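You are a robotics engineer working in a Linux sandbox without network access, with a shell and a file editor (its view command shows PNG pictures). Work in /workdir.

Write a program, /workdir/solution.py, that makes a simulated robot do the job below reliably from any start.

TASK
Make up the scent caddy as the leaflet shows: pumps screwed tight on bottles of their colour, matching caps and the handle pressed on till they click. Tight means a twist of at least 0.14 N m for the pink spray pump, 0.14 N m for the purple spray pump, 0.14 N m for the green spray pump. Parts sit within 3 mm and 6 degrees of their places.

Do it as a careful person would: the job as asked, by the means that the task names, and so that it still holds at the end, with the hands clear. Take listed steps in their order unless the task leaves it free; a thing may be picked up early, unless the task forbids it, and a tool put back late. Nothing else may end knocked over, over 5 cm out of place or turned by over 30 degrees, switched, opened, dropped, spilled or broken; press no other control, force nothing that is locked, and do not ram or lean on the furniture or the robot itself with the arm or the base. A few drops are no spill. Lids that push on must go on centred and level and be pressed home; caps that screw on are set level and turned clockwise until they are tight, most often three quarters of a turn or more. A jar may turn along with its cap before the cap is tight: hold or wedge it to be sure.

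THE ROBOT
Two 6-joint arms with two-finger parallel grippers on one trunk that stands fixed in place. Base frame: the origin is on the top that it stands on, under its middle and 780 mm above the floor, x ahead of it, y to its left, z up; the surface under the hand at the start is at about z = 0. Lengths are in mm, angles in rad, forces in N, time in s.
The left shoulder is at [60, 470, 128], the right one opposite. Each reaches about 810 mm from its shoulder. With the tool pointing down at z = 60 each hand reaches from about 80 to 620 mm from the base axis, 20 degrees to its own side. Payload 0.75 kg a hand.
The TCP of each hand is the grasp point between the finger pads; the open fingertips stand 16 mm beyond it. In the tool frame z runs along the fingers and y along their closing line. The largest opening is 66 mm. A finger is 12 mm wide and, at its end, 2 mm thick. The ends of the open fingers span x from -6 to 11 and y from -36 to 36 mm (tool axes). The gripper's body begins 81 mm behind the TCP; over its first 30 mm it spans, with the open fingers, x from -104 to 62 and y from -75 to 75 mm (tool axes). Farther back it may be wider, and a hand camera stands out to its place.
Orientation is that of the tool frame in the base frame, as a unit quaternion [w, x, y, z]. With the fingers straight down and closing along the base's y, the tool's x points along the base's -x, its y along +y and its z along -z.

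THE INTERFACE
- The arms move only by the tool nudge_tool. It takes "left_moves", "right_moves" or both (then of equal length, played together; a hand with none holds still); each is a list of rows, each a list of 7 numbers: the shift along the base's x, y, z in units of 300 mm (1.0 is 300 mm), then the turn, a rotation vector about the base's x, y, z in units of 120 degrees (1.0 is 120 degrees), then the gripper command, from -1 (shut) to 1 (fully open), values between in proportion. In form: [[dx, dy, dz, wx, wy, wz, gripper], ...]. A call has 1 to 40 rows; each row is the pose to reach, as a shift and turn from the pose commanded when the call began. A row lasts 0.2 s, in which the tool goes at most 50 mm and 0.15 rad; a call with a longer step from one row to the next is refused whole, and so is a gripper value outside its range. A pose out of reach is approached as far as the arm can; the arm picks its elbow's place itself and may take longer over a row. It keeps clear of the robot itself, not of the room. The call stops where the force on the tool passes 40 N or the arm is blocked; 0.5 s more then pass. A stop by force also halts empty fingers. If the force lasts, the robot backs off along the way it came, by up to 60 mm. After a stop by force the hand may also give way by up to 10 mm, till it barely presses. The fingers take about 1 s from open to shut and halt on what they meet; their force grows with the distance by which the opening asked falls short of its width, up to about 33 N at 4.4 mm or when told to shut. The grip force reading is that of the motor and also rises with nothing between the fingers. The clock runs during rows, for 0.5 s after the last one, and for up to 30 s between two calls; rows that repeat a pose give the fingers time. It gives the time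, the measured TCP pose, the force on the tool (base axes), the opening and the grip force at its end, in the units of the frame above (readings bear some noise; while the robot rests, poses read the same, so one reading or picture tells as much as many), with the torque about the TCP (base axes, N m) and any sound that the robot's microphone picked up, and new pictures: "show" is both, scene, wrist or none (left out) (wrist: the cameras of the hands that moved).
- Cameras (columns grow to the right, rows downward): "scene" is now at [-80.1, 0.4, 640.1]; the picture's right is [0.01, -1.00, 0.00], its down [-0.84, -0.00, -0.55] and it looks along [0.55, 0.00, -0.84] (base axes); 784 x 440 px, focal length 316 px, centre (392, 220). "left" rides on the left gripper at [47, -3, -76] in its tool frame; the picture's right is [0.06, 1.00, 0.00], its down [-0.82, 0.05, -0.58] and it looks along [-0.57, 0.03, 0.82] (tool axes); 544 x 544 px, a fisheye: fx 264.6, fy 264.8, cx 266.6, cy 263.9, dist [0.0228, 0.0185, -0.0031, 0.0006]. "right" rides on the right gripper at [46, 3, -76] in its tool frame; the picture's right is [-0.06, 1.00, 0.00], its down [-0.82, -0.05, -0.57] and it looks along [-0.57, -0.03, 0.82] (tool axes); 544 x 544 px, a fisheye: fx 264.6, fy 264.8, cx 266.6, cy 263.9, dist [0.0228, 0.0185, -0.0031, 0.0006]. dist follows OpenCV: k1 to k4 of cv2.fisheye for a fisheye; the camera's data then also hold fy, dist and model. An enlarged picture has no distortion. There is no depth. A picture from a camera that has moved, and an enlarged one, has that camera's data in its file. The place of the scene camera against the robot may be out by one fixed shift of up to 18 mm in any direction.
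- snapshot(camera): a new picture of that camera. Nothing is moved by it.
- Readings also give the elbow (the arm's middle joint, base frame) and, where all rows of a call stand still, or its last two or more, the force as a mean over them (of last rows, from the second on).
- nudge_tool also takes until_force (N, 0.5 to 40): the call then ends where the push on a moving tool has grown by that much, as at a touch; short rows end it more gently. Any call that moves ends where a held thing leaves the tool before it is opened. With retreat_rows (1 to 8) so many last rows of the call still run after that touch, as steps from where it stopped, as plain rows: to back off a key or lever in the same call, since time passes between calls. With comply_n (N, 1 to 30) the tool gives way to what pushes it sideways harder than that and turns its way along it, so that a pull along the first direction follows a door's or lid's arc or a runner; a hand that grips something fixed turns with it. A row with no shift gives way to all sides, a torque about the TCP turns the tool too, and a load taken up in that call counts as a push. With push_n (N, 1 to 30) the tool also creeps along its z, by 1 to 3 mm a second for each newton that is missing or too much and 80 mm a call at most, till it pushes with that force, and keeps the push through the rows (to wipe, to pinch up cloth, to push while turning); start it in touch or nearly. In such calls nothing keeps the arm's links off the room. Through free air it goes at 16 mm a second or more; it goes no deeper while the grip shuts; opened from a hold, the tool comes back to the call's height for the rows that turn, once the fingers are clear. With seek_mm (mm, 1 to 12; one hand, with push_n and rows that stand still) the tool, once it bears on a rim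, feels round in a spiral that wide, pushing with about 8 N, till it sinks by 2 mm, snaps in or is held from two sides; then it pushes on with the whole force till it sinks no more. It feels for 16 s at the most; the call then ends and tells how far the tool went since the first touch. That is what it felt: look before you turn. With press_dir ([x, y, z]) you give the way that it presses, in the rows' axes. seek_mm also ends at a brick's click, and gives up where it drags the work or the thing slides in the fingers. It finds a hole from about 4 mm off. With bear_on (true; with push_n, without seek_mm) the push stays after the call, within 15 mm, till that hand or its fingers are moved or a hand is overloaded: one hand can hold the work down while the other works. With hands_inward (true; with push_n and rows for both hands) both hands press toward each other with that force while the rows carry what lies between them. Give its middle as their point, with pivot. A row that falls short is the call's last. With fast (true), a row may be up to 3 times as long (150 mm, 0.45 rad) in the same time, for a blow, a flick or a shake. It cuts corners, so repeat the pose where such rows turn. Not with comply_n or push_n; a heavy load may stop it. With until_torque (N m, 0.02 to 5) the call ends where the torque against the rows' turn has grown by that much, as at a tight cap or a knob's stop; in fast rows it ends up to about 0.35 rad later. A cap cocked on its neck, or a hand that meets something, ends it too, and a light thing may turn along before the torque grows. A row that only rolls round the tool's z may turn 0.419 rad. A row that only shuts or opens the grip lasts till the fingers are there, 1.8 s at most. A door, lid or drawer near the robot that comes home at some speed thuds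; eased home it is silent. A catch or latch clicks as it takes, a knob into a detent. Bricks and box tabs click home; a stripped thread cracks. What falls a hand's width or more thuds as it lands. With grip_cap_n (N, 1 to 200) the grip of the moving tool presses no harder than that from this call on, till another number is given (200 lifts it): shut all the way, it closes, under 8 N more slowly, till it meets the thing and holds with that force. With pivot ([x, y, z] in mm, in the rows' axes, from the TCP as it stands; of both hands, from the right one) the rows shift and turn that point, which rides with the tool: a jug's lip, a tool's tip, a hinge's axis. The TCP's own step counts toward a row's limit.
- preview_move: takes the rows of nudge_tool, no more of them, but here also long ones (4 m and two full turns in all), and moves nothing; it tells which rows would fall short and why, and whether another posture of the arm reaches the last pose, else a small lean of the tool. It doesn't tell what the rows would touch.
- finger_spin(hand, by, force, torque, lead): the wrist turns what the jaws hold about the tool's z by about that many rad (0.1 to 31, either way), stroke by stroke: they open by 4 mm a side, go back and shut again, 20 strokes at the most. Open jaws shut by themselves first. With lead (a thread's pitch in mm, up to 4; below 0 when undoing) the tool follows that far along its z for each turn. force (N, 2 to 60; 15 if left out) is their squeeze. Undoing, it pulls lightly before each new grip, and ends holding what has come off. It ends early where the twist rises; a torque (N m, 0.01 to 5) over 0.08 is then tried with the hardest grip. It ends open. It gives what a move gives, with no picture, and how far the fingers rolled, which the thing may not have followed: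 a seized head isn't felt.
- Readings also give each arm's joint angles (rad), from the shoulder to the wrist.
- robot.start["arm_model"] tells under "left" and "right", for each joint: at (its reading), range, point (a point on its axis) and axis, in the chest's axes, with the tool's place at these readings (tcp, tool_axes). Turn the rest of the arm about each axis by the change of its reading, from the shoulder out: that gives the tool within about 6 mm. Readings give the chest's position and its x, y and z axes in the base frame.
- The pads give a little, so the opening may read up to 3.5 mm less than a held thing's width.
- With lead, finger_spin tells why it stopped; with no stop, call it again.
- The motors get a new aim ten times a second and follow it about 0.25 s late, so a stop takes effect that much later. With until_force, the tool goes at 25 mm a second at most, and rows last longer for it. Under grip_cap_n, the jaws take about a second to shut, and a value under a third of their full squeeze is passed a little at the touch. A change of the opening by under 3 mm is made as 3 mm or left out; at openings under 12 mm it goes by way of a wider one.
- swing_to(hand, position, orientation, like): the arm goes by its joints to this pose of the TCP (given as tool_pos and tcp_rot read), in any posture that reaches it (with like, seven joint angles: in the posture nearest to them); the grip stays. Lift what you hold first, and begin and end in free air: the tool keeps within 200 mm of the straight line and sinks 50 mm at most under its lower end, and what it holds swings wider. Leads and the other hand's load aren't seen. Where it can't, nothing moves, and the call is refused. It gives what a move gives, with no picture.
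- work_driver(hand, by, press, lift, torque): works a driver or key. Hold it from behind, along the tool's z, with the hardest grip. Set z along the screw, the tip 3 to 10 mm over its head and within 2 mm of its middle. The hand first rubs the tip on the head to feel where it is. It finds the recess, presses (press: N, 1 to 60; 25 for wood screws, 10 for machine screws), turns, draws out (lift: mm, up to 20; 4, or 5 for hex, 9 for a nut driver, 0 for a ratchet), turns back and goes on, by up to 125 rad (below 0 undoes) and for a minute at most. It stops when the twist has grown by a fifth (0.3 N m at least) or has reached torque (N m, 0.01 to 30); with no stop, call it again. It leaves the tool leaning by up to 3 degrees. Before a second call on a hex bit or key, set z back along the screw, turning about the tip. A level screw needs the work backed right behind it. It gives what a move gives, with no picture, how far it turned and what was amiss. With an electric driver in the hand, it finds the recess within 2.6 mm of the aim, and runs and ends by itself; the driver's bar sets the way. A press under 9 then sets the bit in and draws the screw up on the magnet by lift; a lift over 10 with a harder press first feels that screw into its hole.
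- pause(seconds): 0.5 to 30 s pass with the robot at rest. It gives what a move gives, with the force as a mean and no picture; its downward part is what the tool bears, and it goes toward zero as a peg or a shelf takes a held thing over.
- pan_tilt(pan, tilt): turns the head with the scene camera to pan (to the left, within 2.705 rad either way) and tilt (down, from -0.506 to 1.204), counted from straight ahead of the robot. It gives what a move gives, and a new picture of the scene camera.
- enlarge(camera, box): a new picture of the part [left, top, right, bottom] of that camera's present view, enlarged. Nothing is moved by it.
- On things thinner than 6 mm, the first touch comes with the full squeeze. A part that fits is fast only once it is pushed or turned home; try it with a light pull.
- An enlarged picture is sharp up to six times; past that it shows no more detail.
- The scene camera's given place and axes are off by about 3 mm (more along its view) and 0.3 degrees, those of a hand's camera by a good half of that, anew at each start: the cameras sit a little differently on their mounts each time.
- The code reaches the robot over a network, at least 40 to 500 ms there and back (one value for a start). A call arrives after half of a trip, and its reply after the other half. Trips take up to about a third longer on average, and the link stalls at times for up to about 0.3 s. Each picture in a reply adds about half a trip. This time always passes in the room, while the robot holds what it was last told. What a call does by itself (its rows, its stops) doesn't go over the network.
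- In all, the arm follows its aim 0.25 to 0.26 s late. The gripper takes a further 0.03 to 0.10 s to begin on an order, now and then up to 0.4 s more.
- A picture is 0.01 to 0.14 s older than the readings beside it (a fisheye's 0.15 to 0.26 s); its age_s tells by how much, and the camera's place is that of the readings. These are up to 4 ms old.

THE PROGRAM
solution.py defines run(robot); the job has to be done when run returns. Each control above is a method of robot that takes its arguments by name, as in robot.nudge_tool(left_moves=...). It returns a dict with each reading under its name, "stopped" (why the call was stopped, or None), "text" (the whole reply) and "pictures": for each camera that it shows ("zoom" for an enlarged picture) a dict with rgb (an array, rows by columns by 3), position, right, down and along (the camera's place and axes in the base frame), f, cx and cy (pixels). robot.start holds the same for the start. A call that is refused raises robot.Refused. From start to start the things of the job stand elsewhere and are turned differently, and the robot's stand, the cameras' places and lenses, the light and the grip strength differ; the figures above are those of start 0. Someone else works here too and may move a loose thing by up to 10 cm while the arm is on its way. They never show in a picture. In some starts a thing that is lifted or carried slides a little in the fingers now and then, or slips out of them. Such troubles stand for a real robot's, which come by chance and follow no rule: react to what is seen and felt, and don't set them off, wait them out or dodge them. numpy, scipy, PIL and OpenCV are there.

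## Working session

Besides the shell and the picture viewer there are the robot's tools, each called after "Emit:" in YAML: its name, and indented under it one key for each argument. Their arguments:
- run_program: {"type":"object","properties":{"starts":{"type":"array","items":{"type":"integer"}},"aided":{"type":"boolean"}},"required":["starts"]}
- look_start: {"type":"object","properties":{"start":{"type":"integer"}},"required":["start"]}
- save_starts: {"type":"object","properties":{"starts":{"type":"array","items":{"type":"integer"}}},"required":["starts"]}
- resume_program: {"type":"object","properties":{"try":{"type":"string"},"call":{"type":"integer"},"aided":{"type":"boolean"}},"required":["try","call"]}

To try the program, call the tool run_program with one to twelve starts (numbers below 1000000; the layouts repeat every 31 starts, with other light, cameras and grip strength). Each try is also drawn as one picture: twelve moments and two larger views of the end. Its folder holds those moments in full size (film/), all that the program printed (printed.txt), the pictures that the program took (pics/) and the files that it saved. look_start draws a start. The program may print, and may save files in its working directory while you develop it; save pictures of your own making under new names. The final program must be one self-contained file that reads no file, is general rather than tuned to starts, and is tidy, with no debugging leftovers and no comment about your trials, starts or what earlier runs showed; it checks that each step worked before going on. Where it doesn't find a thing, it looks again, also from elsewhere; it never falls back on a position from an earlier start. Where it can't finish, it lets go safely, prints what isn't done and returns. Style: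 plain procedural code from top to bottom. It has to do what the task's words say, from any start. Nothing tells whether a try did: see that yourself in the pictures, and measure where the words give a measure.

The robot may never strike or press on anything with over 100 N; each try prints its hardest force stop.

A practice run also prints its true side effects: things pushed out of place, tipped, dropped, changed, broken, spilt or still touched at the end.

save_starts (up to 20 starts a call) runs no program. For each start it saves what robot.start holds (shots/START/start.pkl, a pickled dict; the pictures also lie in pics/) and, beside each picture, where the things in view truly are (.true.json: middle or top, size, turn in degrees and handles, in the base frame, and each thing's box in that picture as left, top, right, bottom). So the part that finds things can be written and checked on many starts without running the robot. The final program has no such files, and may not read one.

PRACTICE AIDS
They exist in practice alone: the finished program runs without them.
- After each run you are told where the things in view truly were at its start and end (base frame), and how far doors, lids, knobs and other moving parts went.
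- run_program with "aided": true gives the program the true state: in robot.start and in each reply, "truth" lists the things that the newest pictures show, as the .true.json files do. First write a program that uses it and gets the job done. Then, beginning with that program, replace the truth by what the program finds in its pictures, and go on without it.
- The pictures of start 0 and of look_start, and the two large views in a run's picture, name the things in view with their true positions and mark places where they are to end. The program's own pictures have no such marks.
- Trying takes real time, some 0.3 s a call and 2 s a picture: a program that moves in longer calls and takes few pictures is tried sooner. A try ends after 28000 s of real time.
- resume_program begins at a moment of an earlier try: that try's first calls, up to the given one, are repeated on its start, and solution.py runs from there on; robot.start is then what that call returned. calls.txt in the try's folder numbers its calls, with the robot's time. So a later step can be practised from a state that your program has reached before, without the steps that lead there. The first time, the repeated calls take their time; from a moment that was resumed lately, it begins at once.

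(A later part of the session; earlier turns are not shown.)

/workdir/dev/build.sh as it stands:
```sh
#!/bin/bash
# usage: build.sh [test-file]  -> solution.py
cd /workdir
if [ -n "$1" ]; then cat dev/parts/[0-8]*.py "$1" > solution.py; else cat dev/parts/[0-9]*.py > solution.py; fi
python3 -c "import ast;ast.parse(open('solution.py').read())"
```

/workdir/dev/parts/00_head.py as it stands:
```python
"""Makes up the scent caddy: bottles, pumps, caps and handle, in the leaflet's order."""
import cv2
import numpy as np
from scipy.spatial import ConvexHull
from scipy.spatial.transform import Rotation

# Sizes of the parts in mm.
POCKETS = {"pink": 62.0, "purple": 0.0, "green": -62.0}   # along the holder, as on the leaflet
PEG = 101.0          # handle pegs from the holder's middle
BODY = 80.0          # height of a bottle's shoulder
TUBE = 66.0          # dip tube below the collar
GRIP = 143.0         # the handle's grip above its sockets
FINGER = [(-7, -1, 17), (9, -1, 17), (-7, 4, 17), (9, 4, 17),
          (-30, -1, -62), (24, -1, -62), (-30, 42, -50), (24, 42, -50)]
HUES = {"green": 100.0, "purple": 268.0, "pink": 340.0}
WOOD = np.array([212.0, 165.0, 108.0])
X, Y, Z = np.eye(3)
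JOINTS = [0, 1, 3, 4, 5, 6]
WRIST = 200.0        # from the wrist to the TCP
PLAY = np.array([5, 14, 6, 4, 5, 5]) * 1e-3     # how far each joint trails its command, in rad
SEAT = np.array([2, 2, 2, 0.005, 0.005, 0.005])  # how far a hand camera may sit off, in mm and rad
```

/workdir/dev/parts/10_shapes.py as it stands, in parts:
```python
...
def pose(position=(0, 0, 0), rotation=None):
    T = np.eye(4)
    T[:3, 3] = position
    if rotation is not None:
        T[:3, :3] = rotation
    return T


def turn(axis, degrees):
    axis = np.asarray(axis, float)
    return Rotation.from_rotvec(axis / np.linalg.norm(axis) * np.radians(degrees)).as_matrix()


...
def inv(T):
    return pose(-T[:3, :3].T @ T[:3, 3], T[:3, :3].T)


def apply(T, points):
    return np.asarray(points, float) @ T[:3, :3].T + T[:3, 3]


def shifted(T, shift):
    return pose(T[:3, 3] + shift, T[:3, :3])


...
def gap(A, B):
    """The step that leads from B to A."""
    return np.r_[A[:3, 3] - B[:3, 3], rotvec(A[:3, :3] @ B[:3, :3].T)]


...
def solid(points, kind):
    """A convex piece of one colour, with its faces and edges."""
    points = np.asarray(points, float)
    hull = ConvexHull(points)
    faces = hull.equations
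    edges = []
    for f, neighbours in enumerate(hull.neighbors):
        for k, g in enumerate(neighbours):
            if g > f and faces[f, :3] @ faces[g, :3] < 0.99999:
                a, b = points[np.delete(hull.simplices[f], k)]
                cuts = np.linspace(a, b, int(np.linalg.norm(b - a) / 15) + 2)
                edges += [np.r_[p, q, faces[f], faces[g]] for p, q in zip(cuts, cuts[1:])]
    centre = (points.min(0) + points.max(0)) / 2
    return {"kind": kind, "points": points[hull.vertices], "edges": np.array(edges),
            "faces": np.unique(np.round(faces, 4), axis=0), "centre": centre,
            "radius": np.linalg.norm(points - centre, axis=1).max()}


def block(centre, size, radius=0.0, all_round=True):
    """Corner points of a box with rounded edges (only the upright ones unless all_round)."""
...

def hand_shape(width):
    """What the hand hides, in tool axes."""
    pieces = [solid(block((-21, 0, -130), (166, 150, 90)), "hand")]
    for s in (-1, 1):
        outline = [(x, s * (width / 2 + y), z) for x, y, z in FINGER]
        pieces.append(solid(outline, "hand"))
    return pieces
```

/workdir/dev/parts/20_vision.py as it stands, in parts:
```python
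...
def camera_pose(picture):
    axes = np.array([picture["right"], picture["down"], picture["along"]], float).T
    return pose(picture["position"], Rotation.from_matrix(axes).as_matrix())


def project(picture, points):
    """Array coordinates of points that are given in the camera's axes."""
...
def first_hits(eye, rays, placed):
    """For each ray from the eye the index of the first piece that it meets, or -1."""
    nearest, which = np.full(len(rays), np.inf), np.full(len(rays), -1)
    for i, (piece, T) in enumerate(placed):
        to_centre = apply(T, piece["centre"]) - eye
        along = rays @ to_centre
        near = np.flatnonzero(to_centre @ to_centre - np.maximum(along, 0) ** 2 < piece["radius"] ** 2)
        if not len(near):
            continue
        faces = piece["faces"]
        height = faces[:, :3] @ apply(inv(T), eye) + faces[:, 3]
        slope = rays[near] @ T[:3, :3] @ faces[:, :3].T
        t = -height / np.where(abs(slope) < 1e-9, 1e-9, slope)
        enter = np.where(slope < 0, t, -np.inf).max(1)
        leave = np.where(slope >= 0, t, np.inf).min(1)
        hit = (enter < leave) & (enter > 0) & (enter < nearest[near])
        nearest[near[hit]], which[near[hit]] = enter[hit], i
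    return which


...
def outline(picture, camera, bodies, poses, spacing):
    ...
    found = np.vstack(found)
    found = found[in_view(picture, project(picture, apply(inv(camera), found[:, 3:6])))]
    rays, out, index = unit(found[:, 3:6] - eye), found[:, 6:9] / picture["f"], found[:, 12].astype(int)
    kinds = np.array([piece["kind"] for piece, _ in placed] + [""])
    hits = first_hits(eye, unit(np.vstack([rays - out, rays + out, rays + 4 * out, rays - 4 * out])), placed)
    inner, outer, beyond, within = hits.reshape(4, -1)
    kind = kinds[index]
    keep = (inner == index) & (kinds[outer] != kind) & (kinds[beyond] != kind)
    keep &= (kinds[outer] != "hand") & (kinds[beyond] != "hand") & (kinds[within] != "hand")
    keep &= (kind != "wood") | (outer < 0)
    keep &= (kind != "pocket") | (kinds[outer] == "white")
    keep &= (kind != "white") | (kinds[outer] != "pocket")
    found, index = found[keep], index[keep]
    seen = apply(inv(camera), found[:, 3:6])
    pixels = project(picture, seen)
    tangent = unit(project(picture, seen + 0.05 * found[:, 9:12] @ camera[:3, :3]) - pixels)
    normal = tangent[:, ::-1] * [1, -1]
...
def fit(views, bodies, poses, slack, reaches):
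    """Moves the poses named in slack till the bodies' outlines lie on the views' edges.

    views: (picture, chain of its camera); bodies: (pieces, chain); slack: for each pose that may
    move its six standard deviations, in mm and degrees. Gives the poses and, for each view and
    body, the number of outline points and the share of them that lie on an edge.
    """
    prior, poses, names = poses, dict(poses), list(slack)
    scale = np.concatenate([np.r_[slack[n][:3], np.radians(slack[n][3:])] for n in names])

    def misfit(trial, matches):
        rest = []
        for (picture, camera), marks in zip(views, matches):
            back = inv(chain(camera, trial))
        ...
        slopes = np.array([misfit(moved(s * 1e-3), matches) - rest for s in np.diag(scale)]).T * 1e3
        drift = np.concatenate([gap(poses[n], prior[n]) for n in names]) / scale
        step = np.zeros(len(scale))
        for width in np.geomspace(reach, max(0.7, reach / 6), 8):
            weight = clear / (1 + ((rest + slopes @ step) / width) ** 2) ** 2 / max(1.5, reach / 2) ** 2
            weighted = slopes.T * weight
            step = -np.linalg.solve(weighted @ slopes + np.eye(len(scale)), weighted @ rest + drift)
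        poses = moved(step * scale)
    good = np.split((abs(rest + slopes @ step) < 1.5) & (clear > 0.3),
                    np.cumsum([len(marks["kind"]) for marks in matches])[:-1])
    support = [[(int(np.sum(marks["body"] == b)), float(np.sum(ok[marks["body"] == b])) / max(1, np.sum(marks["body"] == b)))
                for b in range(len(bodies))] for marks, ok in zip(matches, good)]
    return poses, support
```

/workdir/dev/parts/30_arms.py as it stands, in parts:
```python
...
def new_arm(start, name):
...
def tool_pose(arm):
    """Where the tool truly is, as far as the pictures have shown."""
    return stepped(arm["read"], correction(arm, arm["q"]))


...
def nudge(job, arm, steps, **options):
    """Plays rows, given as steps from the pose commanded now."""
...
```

```bash
cd /workdir; cat > dev/x1.py <<'E'

def grasp_axes(yaw,tilt): return turn(Z,yaw)@turn(Y,-tilt)@np.diag([-1.,1,-1])
def run(robot):
    import pickle
    s=robot.start; job={'robot':robot,'arms':{h:new_arm(s,h) for h in('left','right')}}
    L,R=job['arms']['left'],job['arms']['right']
    def far(arm,T):
        g=gap(T,tool_pose(arm)); n=int(max(np.linalg.norm(g[:3])/30,np.linalg.norm(g[3:])/.12))+1
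        return nudge(job,arm,np.linspace(0,1,n+1)[1:,None]*g)
    far(L,pose([200,400,300],grasp_axes(0,0)))
    far(R,pose([335,-20,200],grasp_axes(75,35)))
    def seq(name,steps,n=1,hold=0):
        q0=R['q'].copy();T0=R['read'].copy();c=np.zeros(6);out=[]
        for st in steps:
            st=np.array(st,float);c+=st
            nudge(job,R,np.r_[np.linspace(0,1,n+1)[1:],np.ones(hold)][:,None]*st)
            e=gap(R['read'],T0)-c
            out.append('%.1f,%.1f,%.1f'%tuple(e[:3]))
        print(name,' | '.join(out))
    seq('zero',[[0,0,0,0,0,0]]*4)
    seq('tiny',[[.02,0,0,0,0,0]]*8)
    seq('.2',[[.2,0,0,0,0,0]]*8)
    seq('rot',[[0,0,0,.0002,0,0]]*8)
    seq('z1',[[0,0,-1,0,0,0]]*12)
    seq('z1 slow',[[0,0,-1,0,0,0]]*10,4)
    seq('10 x5',[[0,0,10,0,0,0],[0,0,-10,0,0,0]]*5,5)
    seq('10 x20',[[0,0,10,0,0,0],[0,0,-10,0,0,0]]*4,20)
    seq('10 x1',[[0,0,10,0,0,0],[0,0,-10,0,0,0]]*5,1)
    seq('10 x1 hold',[[0,0,10,0,0,0],[0,0,-10,0,0,0]]*4,1,6)
E
dev/build.sh dev/x1.py; python3 - <<'E'
import pickle,cv2,numpy as np
exec(open('/workdir/dev/common.py').read())
Q=pickle.load(open('dev/Q0.pkl','rb'))
ims=[]
for y in (0,90):
    p,H,w=pickle.load(open(f'runs/008_start0/g{y}.pkl','rb'))
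    im=np.ascontiguousarray(np.clip(p['rgb'][...,::-1]*1.6,0,255).astype(np.uint8))
    H=shifted(H,[0,0,1])
    for pc in hand_shape(w):
        for e in pc['edges']:
            a=project(p,apply(inv(Q['scene'])@H,e[:6].reshape(2,3))).astype(int)
            cv2.line(im,tuple(a[0]),tuple(a[1]),(0,255,0),1)
    ims.append(im)
cv2.imwrite('m1.png',np.hstack(ims))
E
```

```text
(no output)
```

Emit:
run_program:
  starts: [0]

```text
start 0: the program ran to its end; ended at 143 s after 88 calls; force stops 0; side effects: none; picture: runs/009_start0/film.png
truly, at the start (base frame, mm): pink scent bottle middle [305.0, 225.0, 57.0], turned -90.0 degrees; purple scent bottle middle [305.0, 150.0, 57.0], turned -90.0 degrees; green scent bottle middle [305.0, 300.0, 57.0], turned -90.0 degrees; pink spray pump middle [385.0, -327.0, 71.0], turned -90.0 degrees; purple spray pump middle [385.0, -265.0, 71.0], turned -90.0 degrees; green spray pump middle [385.0, -203.0, 71.0], turned -90.0 degrees; pink dust cap middle [352.0, -383.0, 22.0], turned 173.0 degrees; purple dust cap middle [290.0, -265.0, 22.0], turned -90.0 degrees; green dust cap middle [290.0, -203.0, 22.0], turned -90.0 degrees; grey carrying handle middle [420.0, 225.0, 84.0], turned -90.0 degrees; white bottle holder middle [335.0, -20.0, 31.0], turned -90.0 degrees; scent sprayer board middle [345.0, -20.0, 43.0], turned -90.0 degrees; leaflet middle [630.0, 150.0, 133.0], turned -90.0 degrees; bunch of keys middle [207.0, -444.0, 4.0], turned -90.0 degrees; spray head middle [624.0, -415.0, 111.0], turned 152.0 degrees; heat dial middle [674.0, -214.0, 101.0], turned to 0.0 degrees (shut 0.0, open 270.0)
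truly, at the end (base frame, mm): pink scent bottle middle [305.0, 225.0, 57.0], turned -90.0 degrees; purple scent bottle middle [305.0, 150.0, 57.0], turned -90.0 degrees; green scent bottle middle [305.0, 300.0, 57.0], turned -90.0 degrees; pink spray pump middle [385.0, -327.0, 71.0], turned -90.0 degrees; purple spray pump middle [385.0, -265.0, 71.0], turned -90.0 degrees; green spray pump middle [385.0, -203.0, 71.0], turned -90.0 degrees; pink dust cap middle [352.0, -383.0, 22.0], turned 173.0 degrees; purple dust cap middle [290.0, -265.0, 22.0], turned -90.0 degrees; green dust cap middle [290.0, -203.0, 22.0], turned -90.0 degrees; grey carrying handle middle [420.0, 225.0, 84.0], turned -90.0 degrees; white bottle holder middle [335.0, -20.0, 31.0], turned -90.0 degrees; scent sprayer board middle [345.0, -20.0, 43.0], turned -90.0 degrees; leaflet middle [630.0, 150.0, 133.0], turned -90.0 degrees; red iron middle [692.0, -171.0, 129.0], turned 150.0 degrees
truly, parts that move: heat dial turns from 0 (shut) to 270 (open) degrees: 0 at the start, 0 to 0 on the way, 0 at the end; left brass key turns from -60 (shut) to 60 (open) degrees: -60 at the start, -60 to -60 on the way, -60 at the end
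zero -0.2,0.3,-0.1 | -0.2,0.3,-0.1 | -0.2,0.3,-0.1 | -0.2,0.3,-0.1
tiny -0.0,0.0,0.0 | -0.0,0.0,0.0 | -0.1,0.0,0.0 | -0.1,0.0,0.0 | -0.1,0.0,0.0 | -0.1,0.0,0.0 | -0.1,0.0,0.0 | -0.2,0.0,0.0
.2 0.3,0.2,-0.7 | 0.5,0.7,-1.5 | 0.4,0.7,-2.0 | 0.8,0.4,-2.2 | 0.6,0.4,-2.2 | 0.1,0.3,-3.1 | -0.1,0.3,-3.1 | -0.3,0.3,-3.1
rot 0.6,-0.5,0.0 | 0.7,-0.5,0.0 | 0.4,-0.7,-0.3 | 0.3,-0.8,-0.3 | 0.3,-0.8,-0.3 | 0.3,-0.8,-0.3 | 0.3,-0.8,-0.3 | 0.3,-0.8,-0.3
z1 0.7,-0.1,1.2 | 0.8,-0.2,1.5 | 1.1,0.2,0.8 | 1.3,0.5,1.9 | 1.2,0.5,1.0 | 1.1,0.5,1.7 | 1.7,0.9,2.0 | 1.6,0.7,1.9 | 1.5,0.3,1.5 | 1.5,0.2,2.0 | 1.2,0.2,2.3 | 1.0,0.0,2.2
z1 slow -0.2,-0.2,-2.2 | 0.4,0.2,-2.3 | 0.2,0.3,-1.2 | 0.6,0.7,0.0 | 0.4,0.4,-0.9 | 0.1,0.4,-0.4 | 0.0,0.5,-1.3 | 0.2,0.7,-0.2 | 0.3,0.6,0.1 | 0.1,0.5,-0.4
10 x5 -1.5,-1.3,-9.4 | 0.3,-0.1,0.0 | -1.0,-0.8,-7.8 | 0.5,0.1,0.8 | -1.6,-1.4,-9.7 | 0.6,-0.3,-0.4 | -1.1,-1.1,-7.9 | 0.6,0.2,1.0 | -0.9,-2.2,-10.6 | 0.2,-0.5,-1.2
10 x20 -0.8,-1.1,-7.3 | 0.3,0.0,0.7 | -0.4,-0.3,-5.1 | 0.1,0.1,0.3 | -1.0,-0.9,-7.4 | 0.4,0.0,0.6 | -1.0,-1.4,-8.5 | 0.5,0.3,0.6
10 x1 -1.4,-1.0,-8.4 | 0.7,0.8,0.1 | -1.6,-1.4,-10.8 | -0.1,-0.1,-1.3 | -1.0,-0.8,-8.3 | 0.6,0.6,1.2 | -1.7,-1.2,-10.4 | 0.0,0.5,-0.1 | -1.2,-0.9,-9.7 | 0.2,0.6,-0.2
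10 x1 hold -1.6,-2.0,-9.4 | -0.6,-1.0,-1.4 | -1.2,-1.4,-8.0 | -0.7,-1.2,-2.9 | -1.7,-2.0,-10.1 | -0.4,-0.7,-1.5 | -1.1,-1.1,-7.3 | 0.1,-0.1,1.0
```

View /workdir/m1.png

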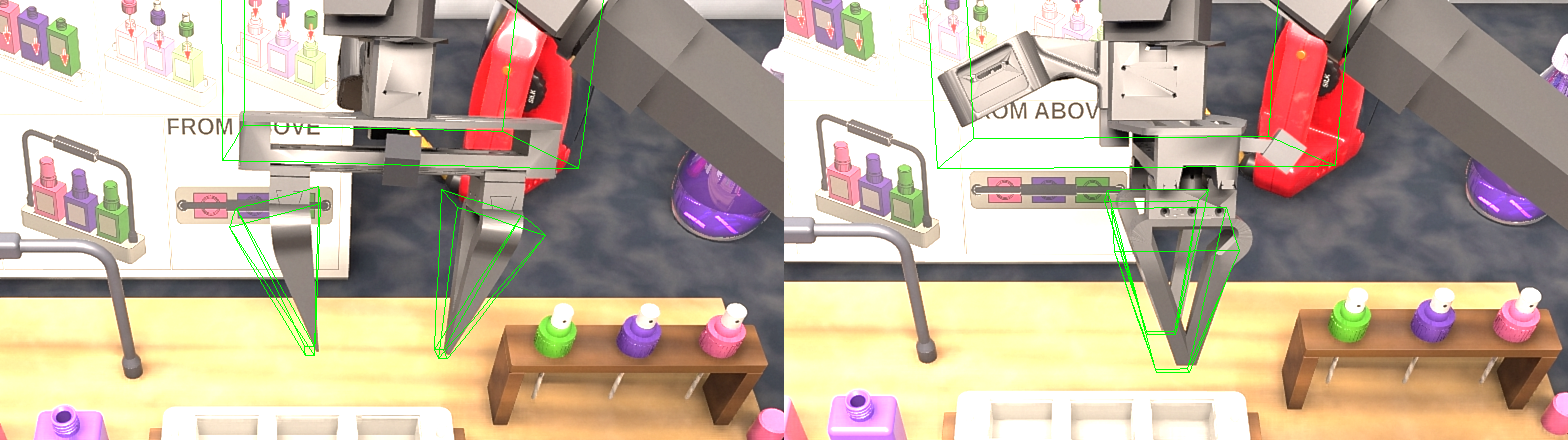

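```bash
cd /workdir
python3 - <<'E'
f='dev/parts/10_shapes.py'; s=open(f).read()
i=s.index('def hand_shape')
s=s[:i]+'''@functools.cache
def hand_shape(width):
    """Rail, motor, both camera mounts and the fingers at this opening, in tool axes."""
    boxes = [((0, 0, -96), (58, 152, 32)), ((-4, 0, -165), (64, 60, 110)),
             ((-66, 0, -122), (80, 48, 58)), ((46, 0, -88), (34, 26, 22))]
    pieces = [solid(block(centre, size), "hand") for centre, size in boxes]
    return pieces + [solid([(x, s * (width / 2 + y), z) for x, y, z in FINGER], "hand") for s in (-1, 1)]
'''
s=s.replace('''    return {"kind": kind, "points": points[hull.vertices], "edges": np.array(edges),
''','''    edges = np.array(edges)
    return {"kind": kind, "points": np.unique(np.vstack([edges[:, :3], edges[:, 3:6]]), axis=0), "edges": edges,
''')
open(f,'w').write(s)
f='dev/parts/00_head.py'; s=open(f).read()
s=s.replace('import cv2\n','import functools\n\nimport cv2\n')
i=s.index('FINGER =');j=s.index('HUES')
s=s[:i]+'''FINGER = [(-5, 0, 16), (9, 0, 16), (-5, 3, 16), (9, 3, 16), (-28, 0, -55), (28, 0, -55),
          (-28, 30, -48), (28, 30, -48), (-20, 30, -81), (20, 30, -81), (-20, 0, -81), (20, 0, -81)]
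'''+s[j:]
open(f,'w').write(s)
f='dev/parts/20_vision.py'; s=open(f).read()
i=s.index('    good = np.split')
s=s[:i]+'''    good = (abs(rest + slopes @ step) < 1.5) & (clear > 0.3)
    body = np.concatenate([marks["body"] for marks in matches])
    points = np.bincount(body, minlength=len(bodies))
    spread = np.linalg.inv(weighted @ slopes + np.eye(len(scale))) * np.outer(scale, scale)
    return {"poses": poses, "points": points, "covariance": spread,
            "share": np.bincount(body, good, len(bodies)) / np.maximum(points, 1)}
'''
s=s.replace('''Gives the poses and, for each view and
    body, the number of outline points and the share of them that lie on an edge.''','''Gives the poses, their covariance and, for
    each body, the number of outline points and the share of them that lie on an edge.''')
s=s.replace('''        if not len(near):
            continue''','''        if not len(near) or to_centre @ to_centre < 20 ** 2:
            continue''')
s=s.replace('''    keep &= (kinds[outer] != "hand") & (kinds[beyond] != "hand") & (kinds[within] != "hand")''','''    keep &= (kinds[outer] != "hand") & (kinds[beyond] != "hand") & (kinds[within] != "hand")''')
open(f,'w').write(s)
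E
cat > dev/x1.py <<'E'

def grasp_axes(yaw,tilt): return turn(Z,yaw)@turn(Y,-tilt)@np.diag([-1.,1,-1])
def run(robot):
    import pickle
    s=robot.start; job={'robot':robot,'arms':{h:new_arm(s,h) for h in('left','right')}}
    L,R=job['arms']['left'],job['arms']['right']
    def far(arm,T):
        g=gap(T,tool_pose(arm)); n=int(max(np.linalg.norm(g[:3])/30,np.linalg.norm(g[3:])/.12))+1
        return nudge(job,arm,np.r_[np.linspace(0,1,n+1)[1:],1,1][:,None]*g)
    far(L,pose([200,400,300],grasp_axes(0,0)))
    far(R,pose([200,-400,330],grasp_axes(0,0)))
    r=robot.pan_tilt(pan=0,tilt=.95)
    p=r['pictures']['scene']
    t=[t for t in r['truth'] if 'cap' in t['name'] and t['tilt']>45][0]
    print(t)
    u=project(p,apply(inv(camera_pose(p)),t['centre']))
    r=robot.enlarge(camera='scene',box=[u[0]-65,u[1]-37,u[0]+65,u[1]+37])
    c=np.array(t['centre'])
    far(R,pose(c+[0,50,150],grasp_axes(-90,0)))
    far(R,pose(c+[0,20,60],grasp_axes(-90,0)))
    r=robot.snapshot(camera='right');p=r['pictures']['right']
    u=project(p,apply(inv(camera_pose(p)),t['centre']))
    r=robot.enlarge(camera='right',box=[u[0]-70,u[1]-70,u[0]+70,u[1]+70])
E
dev/build.sh dev/x1.py
```

```text
(no output)
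```

Emit:
run_program:
  starts: [2,12]
  aided: true

```text
start 2: the program ran to its end; ended at 13 s after 8 calls; force stops 0; side effects: none; picture: runs/010_start2/film.png
truly, at the start (base frame, mm): pink scent bottle middle [305.0, 225.0, 57.0], turned -90.0 degrees; purple scent bottle middle [305.0, 150.0, 57.0], turned -90.0 degrees; green scent bottle middle [305.0, 300.0, 57.0], turned -90.0 degrees; pink spray pump middle [385.0, -327.0, 71.0], turned -90.0 degrees; purple spray pump middle [385.0, -265.0, 71.0], turned -90.0 degrees; green spray pump middle [385.0, -203.0, 71.0], turned -90.0 degrees; pink dust cap middle [257.0, -415.0, 12.0], turned 2.0 degrees; purple dust cap middle [290.0, -265.0, 22.0], turned -90.0 degrees; green dust cap middle [290.0, -203.0, 22.0], turned -90.0 degrees; grey carrying handle middle [420.0, 225.0, 84.0], turned -90.0 degrees; white bottle holder middle [335.0, -20.0, 31.0], turned -90.0 degrees; scent sprayer board middle [345.0, -20.0, 43.0], turned -90.0 degrees; leaflet middle [630.0, 150.0, 133.0], turned -90.0 degrees; bunch of keys middle [208.0, -444.0, 4.0], turned -90.0 degrees; spray head middle [624.0, -415.0, 111.0], turned 152.0 degrees; left brass key middle [200.0, -468.0, 2.0], turned to -60.0 degrees (shut -60.0, open 60.0)
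truly, at the end (base frame, mm): pink scent bottle middle [305.0, 225.0, 57.0], turned -90.0 degrees; purple scent bottle middle [305.0, 150.0, 57.0], turned -90.0 degrees; green scent bottle middle [305.0, 300.0, 57.0], turned -90.0 degrees; pink spray pump middle [385.0, -327.0, 71.0], turned -90.0 degrees; purple spray pump middle [385.0, -265.0, 71.0], turned -90.0 degrees; green spray pump middle [385.0, -203.0, 71.0], turned -90.0 degrees; pink dust cap middle [257.0, -415.0, 12.0], turned 2.0 degrees; purple dust cap middle [290.0, -265.0, 22.0], turned -90.0 degrees; green dust cap middle [290.0, -203.0, 22.0], turned -90.0 degrees; grey carrying handle middle [420.0, 225.0, 84.0], turned -90.0 degrees; bunch of keys middle [208.0, -444.0, 4.0], turned -90.0 degrees; right brass key middle [231.0, -481.0, 2.0], turned to -60.0 degrees (shut -60.0, open 60.0); left brass key middle [200.0, -468.0, 2.0], turned to -60.0 degrees (shut -60.0, open 60.0); folded blue jersey middle [405.0, -648.0, 93.0], turned -91.0 degrees; folded beige trousers middle [406.0, -647.0, 15.0], turned -86.0 degrees; folded white shirt middle [413.0, -645.0, 50.0], turned -88.0 degrees
truly, parts that move: left brass key turns from -60 (shut) to 60 (open) degrees: -60 at the start, -60 to -60 on the way, -60 at the end; right brass key turns from -60 (shut) to 60 (open) degrees: -60 at the start, -60 to -60 on the way, -60 at the end
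{'name': 'pink dust cap', 'centre': [257.0, -415.0, 12.0], 'size': [25.0, 25.0, 26.0], 'yaw': 2.0, 'tilt': 88, 'foot_top_z': [-5.0, 28.0]}

start 12: the program ran to its end; ended at 17 s after 8 calls; force stops 0; side effects: none; picture: runs/010_start12/film.png
truly, at the start (base frame, mm): pink scent bottle middle [305.0, 225.0, 57.0], turned -90.0 degrees; purple scent bottle middle [305.0, 150.0, 57.0], turned -90.0 degrees; green scent bottle middle [305.0, 300.0, 57.0], turned -90.0 degrees; pink spray pump middle [385.0, -327.0, 71.0], turned -90.0 degrees; purple spray pump middle [385.0, -265.0, 71.0], turned -90.0 degrees; green spray pump middle [385.0, -203.0, 71.0], turned -90.0 degrees; pink dust cap middle [276.0, -418.0, 12.0], turned -179.0 degrees; purple dust cap middle [345.0, -437.0, 13.0], turned -176.0 degrees; green dust cap middle [290.0, -203.0, 22.0], turned -90.0 degrees; grey carrying handle middle [420.0, 225.0, 84.0], turned -90.0 degrees; white bottle holder middle [335.0, -20.0, 31.0], turned -90.0 degrees; scent sprayer board middle [345.0, -20.0, 43.0], turned -90.0 degrees; spray head middle [624.0, -415.0, 111.0], turned 152.0 degrees; leaflet middle [630.0, 150.0, 133.0], turned -90.0 degrees; heat dial middle [674.0, -214.0, 101.0], turned to 0.0 degrees (shut 0.0, open 270.0); bunch of keys middle [207.0, -444.0, 4.0], turned -90.0 degrees
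truly, at the end (base frame, mm): pink scent bottle middle [305.0, 225.0, 57.0], turned -90.0 degrees; purple scent bottle middle [305.0, 150.0, 57.0], turned -90.0 degrees; green scent bottle middle [305.0, 300.0, 57.0], turned -90.0 degrees; pink spray pump middle [385.0, -327.0, 71.0], turned -90.0 degrees; purple spray pump middle [385.0, -265.0, 71.0], turned -90.0 degrees; green spray pump middle [385.0, -203.0, 71.0], turned -90.0 degrees; pink dust cap middle [276.0, -418.0, 12.0], turned -179.0 degrees; purple dust cap middle [345.0, -437.0, 13.0], turned -176.0 degrees; green dust cap middle [290.0, -203.0, 22.0], turned -90.0 degrees; grey carrying handle middle [420.0, 225.0, 84.0], turned -90.0 degrees; bunch of keys middle [207.0, -444.0, 4.0], turned -90.0 degrees; right brass key middle [231.0, -481.0, 2.0], turned to -60.0 degrees (shut -60.0, open 60.0); left brass key middle [200.0, -468.0, 2.0], turned to -60.0 degrees (shut -60.0, open 60.0); folded blue jersey middle [405.0, -648.0, 93.0], turned -91.0 degrees; folded white shirt middle [412.0, -645.0, 50.0], turned -88.0 degrees; folded beige trousers middle [406.0, -647.0, 15.0], turned -86.0 degrees
truly, parts that move: heat dial turns from 0 (shut) to 270 (open) degrees: 0 at the start, 0 to 0 on the way, 0 at the end; left brass key turns from -60 (shut) to 60 (open) degrees: -60 at the start, -60 to -60 on the way, -60 at the end; right brass key turns from -60 (shut) to 60 (open) degrees: -60 at the start, -60 to -60 on the way, -60 at the end
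{'name': 'pink dust cap', 'centre': [276.0, -418.0, 12.0], 'size': [25.0, 25.0, 26.0], 'yaw': -179.0, 'tilt': 88, 'foot_top_z': [-5.0, 28.0]}
```

```bash
cd /workdir; python3 - <<'E'
import cv2,numpy as np,glob
rows=[]
for d in sorted(glob.glob('runs/01[01]*')):
    z=sorted(glob.glob(d+'/pics/*zoom.png')); r=sorted(glob.glob(d+'/pics/*right.png'))[-1]
    rows.append(np.hstack([cv2.imread(z[0])[:,130:650],cv2.resize(cv2.imread(z[1]),(440,440)),cv2.resize(cv2.imread(r),(440,440))]))
cv2.imwrite('m1.png',np.vstack(rows))
E
```

```text
(no output)
```

View /workdir/m1.png

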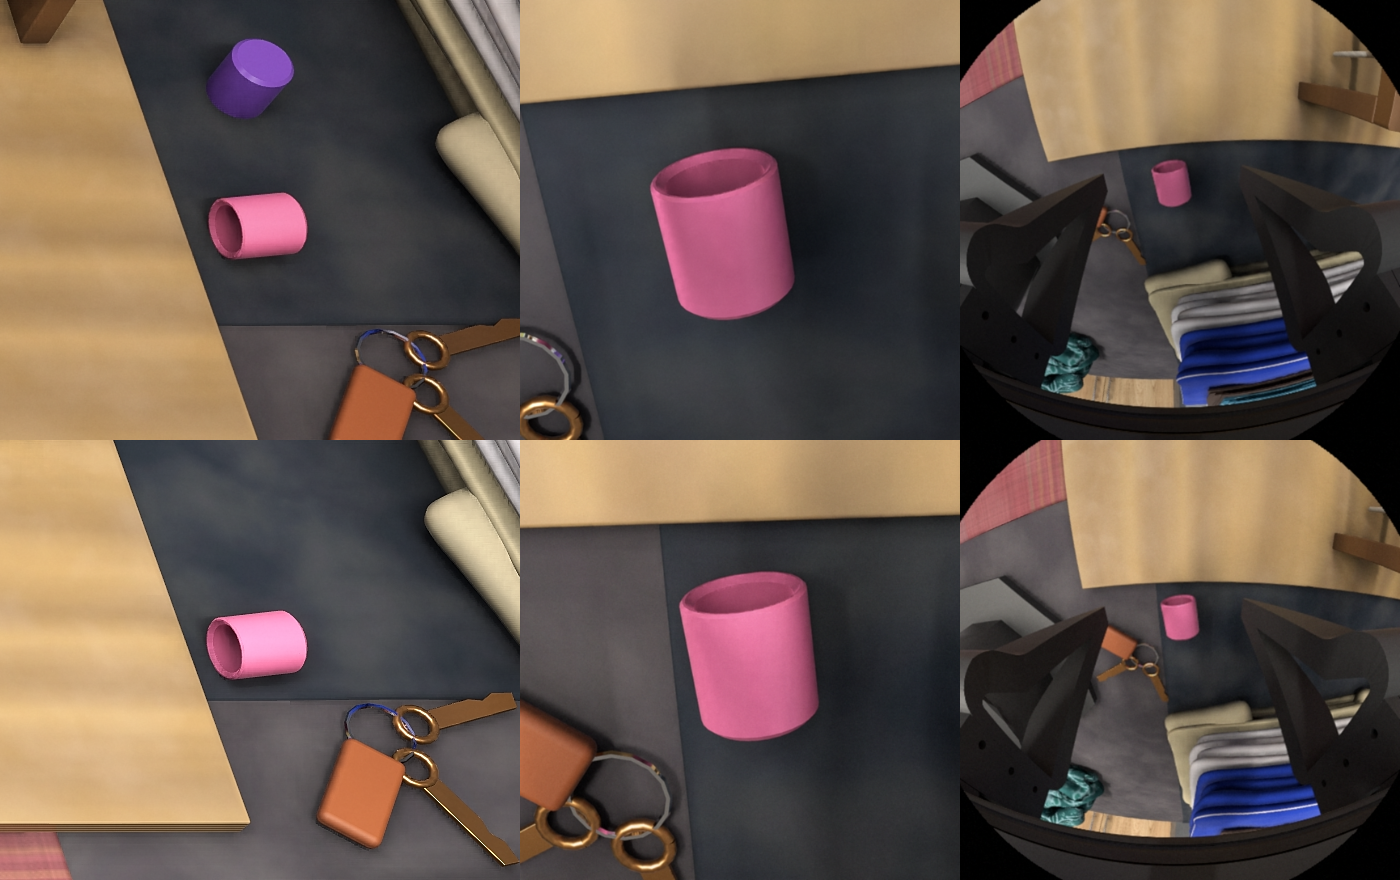

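```bash
cd /workdir && ls && ls dev dev/parts && wc -l dev/parts/*
```

```text
c7.png
c8.png
c9.png
dev
m1.png
m2.png
pics
runs
shots
solution.py
start0
tab.py
dev:
Q0.pkl
build.sh
cal0.py
common.py
kin0.py
parts
t1.py
t2.py
t3.py
t4.py
x1.py

dev/parts:
00_head.py
10_shapes.py
20_vision.py
30_arms.py
   23 dev/parts/00_head.py
  155 dev/parts/10_shapes.py
  233 dev/parts/20_vision.py
  125 dev/parts/30_arms.py
  536 total
```

```bash
cd /workdir && cat dev/parts/00_head.py dev/parts/10_shapes.py
```

```text
"""Makes up the scent caddy: bottles, pumps, caps and handle, in the leaflet's order."""
import functools

import cv2
import numpy as np
from scipy.spatial import ConvexHull
from scipy.spatial.transform import Rotation

# Sizes of the parts in mm.
POCKETS = {"pink": 62.0, "purple": 0.0, "green": -62.0}   # along the holder, as on the leaflet
PEG = 101.0          # handle pegs from the holder's middle
BODY = 80.0          # height of a bottle's shoulder
TUBE = 66.0          # dip tube below the collar
GRIP = 143.0         # the handle's grip above its sockets
FINGER = [(-5, 0, 16), (9, 0, 16), (-5, 3, 16), (9, 3, 16), (-28, 0, -55), (28, 0, -55),
          (-28, 30, -48), (28, 30, -48), (-20, 30, -81), (20, 30, -81), (-20, 0, -81), (20, 0, -81)]
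HUES = {"green": 100.0, "purple": 268.0, "pink": 340.0}
WOOD = np.array([212.0, 165.0, 108.0])
X, Y, Z = np.eye(3)
JOINTS = [0, 1, 3, 4, 5, 6]
WRIST = 200.0        # from the wrist to the TCP
PLAY = np.array([5, 14, 6, 4, 5, 5]) * 1e-3     # how far each joint trails its command, in rad
SEAT = np.array([2, 2, 2, 0.005, 0.005, 0.005])  # how far a hand camera may sit off, in mm and rad


# ---------------------------------------------------------------- poses

def pose(position=(0, 0, 0), rotation=None):
    T = np.eye(4)
    T[:3, 3] = position
    if rotation is not None:
        T[:3, :3] = rotation
    return T


def turn(axis, degrees):
    axis = np.asarray(axis, float)
    return Rotation.from_rotvec(axis / np.linalg.norm(axis) * np.radians(degrees)).as_matrix()


def rotvec(R):
    return Rotation.from_matrix(R[:3, :3]).as_rotvec()


def inv(T):
    return pose(-T[:3, :3].T @ T[:3, 3], T[:3, :3].T)


def apply(T, points):
    return np.asarray(points, float) @ T[:3, :3].T + T[:3, 3]


def shifted(T, shift):
    return pose(T[:3, 3] + shift, T[:3, :3])


def stepped(T, step):
    """T shifted by step[:3] and turned about its own origin by step[3:]."""
    return pose(T[:3, 3] + step[:3], Rotation.from_rotvec(step[3:]).as_matrix() @ T[:3, :3])


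def gap(A, B):
    """The step that leads from B to A."""
    return np.r_[A[:3, 3] - B[:3, 3], rotvec(A[:3, :3] @ B[:3, :3].T)]


def lean(T):
    return np.degrees(np.arccos(np.clip(T[2, 2], -1, 1)))


def heading(T):
    return np.degrees(np.arctan2(T[1, 0] - T[0, 1], T[0, 0] + T[1, 1]))


def unit(v):
    return v / np.maximum(np.linalg.norm(v, axis=-1, keepdims=True), 1e-12)


# ---------------------------------------------------------------- shapes

def solid(points, kind):
    """A convex piece of one colour, with its faces and edges."""
    points = np.asarray(points, float)
    hull = ConvexHull(points)
    faces = hull.equations
    edges = []
    for f, neighbours in enumerate(hull.neighbors):
        for k, g in enumerate(neighbours):
            if g > f and faces[f, :3] @ faces[g, :3] < 0.99999:
                a, b = points[np.delete(hull.simplices[f], k)]
                cuts = np.linspace(a, b, int(np.linalg.norm(b - a) / 15) + 2)
                edges += [np.r_[p, q, faces[f], faces[g]] for p, q in zip(cuts, cuts[1:])]
    centre = (points.min(0) + points.max(0)) / 2
    edges = np.array(edges)
    return {"kind": kind, "points": np.unique(np.vstack([edges[:, :3], edges[:, 3:6]]), axis=0), "edges": edges,
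            "faces": np.unique(np.round(faces, 4), axis=0), "centre": centre,
            "radius": np.linalg.norm(points - centre, axis=1).max()}


def block(centre, size, radius=0.0, all_round=True):
    """Corner points of a box with rounded edges (only the upright ones unless all_round)."""
    signs = np.array([[x, y, z] for x in (-1, 1) for y in (-1, 1) for z in (-1, 1)])
    if not radius:
        return centre + signs * np.array(size) / 2
    quarter = np.radians([0, 22.5, 45, 67.5, 90])
    rises = np.radians([0, 30, 60, 90]) if all_round else [0]
    corner = np.array([[np.cos(a) * np.cos(b), np.sin(a) * np.cos(b), np.sin(b)]
                       for a in quarter for b in rises]) * radius
    core = np.array(size) / 2 - radius * np.array([1, 1, all_round])
    return (centre + signs[:, None] * (core + corner)).reshape(-1, 3)


def lathe(profile, at=(0, 0), sides=28):
    """Points of a body turned about z from (radius, height) pairs."""
    a = np.arange(sides) * 2 * np.pi / sides
    return np.vstack([np.c_[at[0] + r * np.cos(a), at[1] + r * np.sin(a), np.full(sides, z)]
                      for r, z in profile])


def rod(a, b, radius, sides=14):
    a, b = np.array(a, float), np.array(b, float)
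    R = Rotation.align_vectors([b - a], [[0, 0, 1]])[0].as_matrix()
    return apply(pose(a, R), lathe([(radius, 0), (radius, np.linalg.norm(b - a))], sides=sides))


def board_shape():
    """The board with its jig, rack and holder; the origin is on the table under the holder."""
    pieces = [solid(block((10, 0, 4.5), (320, 740, 9)), "wood"),
              solid(block((0, 0, 24.5), (52, 222, 29), 8, False), "white"),
              solid(block((50, -245, 81), (40, 190, 8)), "brown")]
    for s in (-1, 1):
        pieces += [solid(block((50, -245 + 89 * s, 43), (40, 12, 68)), "brown"),
                   solid(block((0, 117.5 * s, 16), (36, 12, 14)), "brown"),
                   solid(block((32.5, 80 * s, 16), (12, 40, 14)), "brown"),
                   solid(block((-32.5, 80 * s, 16), (12, 40, 14)), "brown"),
                   solid(lathe([(3.5, 39), (3.5, 49), (1.5, 52)], (0, PEG * s), 12), "white")]
    return pieces + [solid(block((0, y, 39), (38, 50, 0.1)), "pocket") for y in POCKETS.values()]


def bottle_shape(colour):
    """Origin in the middle of the foot, label toward -x."""
    return [solid(block((0, 0, BODY / 2), (33.6, 45.8, BODY), 4), colour),
            solid(lathe([(8.8, BODY), (8.8, 95)]), colour),
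            solid(block((-16.9, 0, 51.9), (0.2, 34.5, 36.3)), "label")]


def pump_shape(colour):
    """Origin in the middle of the collar's lower rim."""
    return [solid(lathe([(13.3, 0), (13.3, 15), (13.0, 18)]), colour),
            solid(lathe([(9, 18), (9, 25)]), colour),
            solid(lathe([(6.8, 25), (6.8, 37.8)]), "white"),
            solid(lathe([(1.7, -TUBE), (1.7, 0)], sides=10), "tube")]


def cap_shape(colour):
    """Origin in the middle of the rim."""
    return [solid(lathe([(11.6, 0), (11.6, 24.6), (10.2, 26)]), colour)]


def handle_shape():
    """Origin midway between the mouths of the two sockets."""
    pieces = [solid(block((0, 0, GRIP), (16, 80, 14), 3), "grey")]
    for s in (-1, 1):
        bend = [(0, s * (PEG - 22 + 22 * np.sin(a)), GRIP - 22 + 22 * np.cos(a))
                for a in np.radians([0, 30, 60, 90])]
        line = [(0, 40 * s, GRIP)] + bend + [(0, PEG * s, 21)]
        pieces += [solid(rod(a, b, 5), "grey") for a, b in zip(line, line[1:])]
        pieces.append(solid(lathe([(7.7, 0), (7.7, 15), (5, 21)], (0, PEG * s), 20), "grey"))
    return pieces


@functools.cache
def hand_shape(width):
    """Rail, motor, both camera mounts and the fingers at this opening, in tool axes."""
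    boxes = [((0, 0, -96), (58, 152, 32)), ((-4, 0, -165), (64, 60, 110)),
             ((-66, 0, -122), (80, 48, 58)), ((46, 0, -88), (34, 26, 22))]
    pieces = [solid(block(centre, size), "hand") for centre, size in boxes]
    return pieces + [solid([(x, s * (width / 2 + y), z) for x, y, z in FINGER], "hand") for s in (-1, 1)]
```

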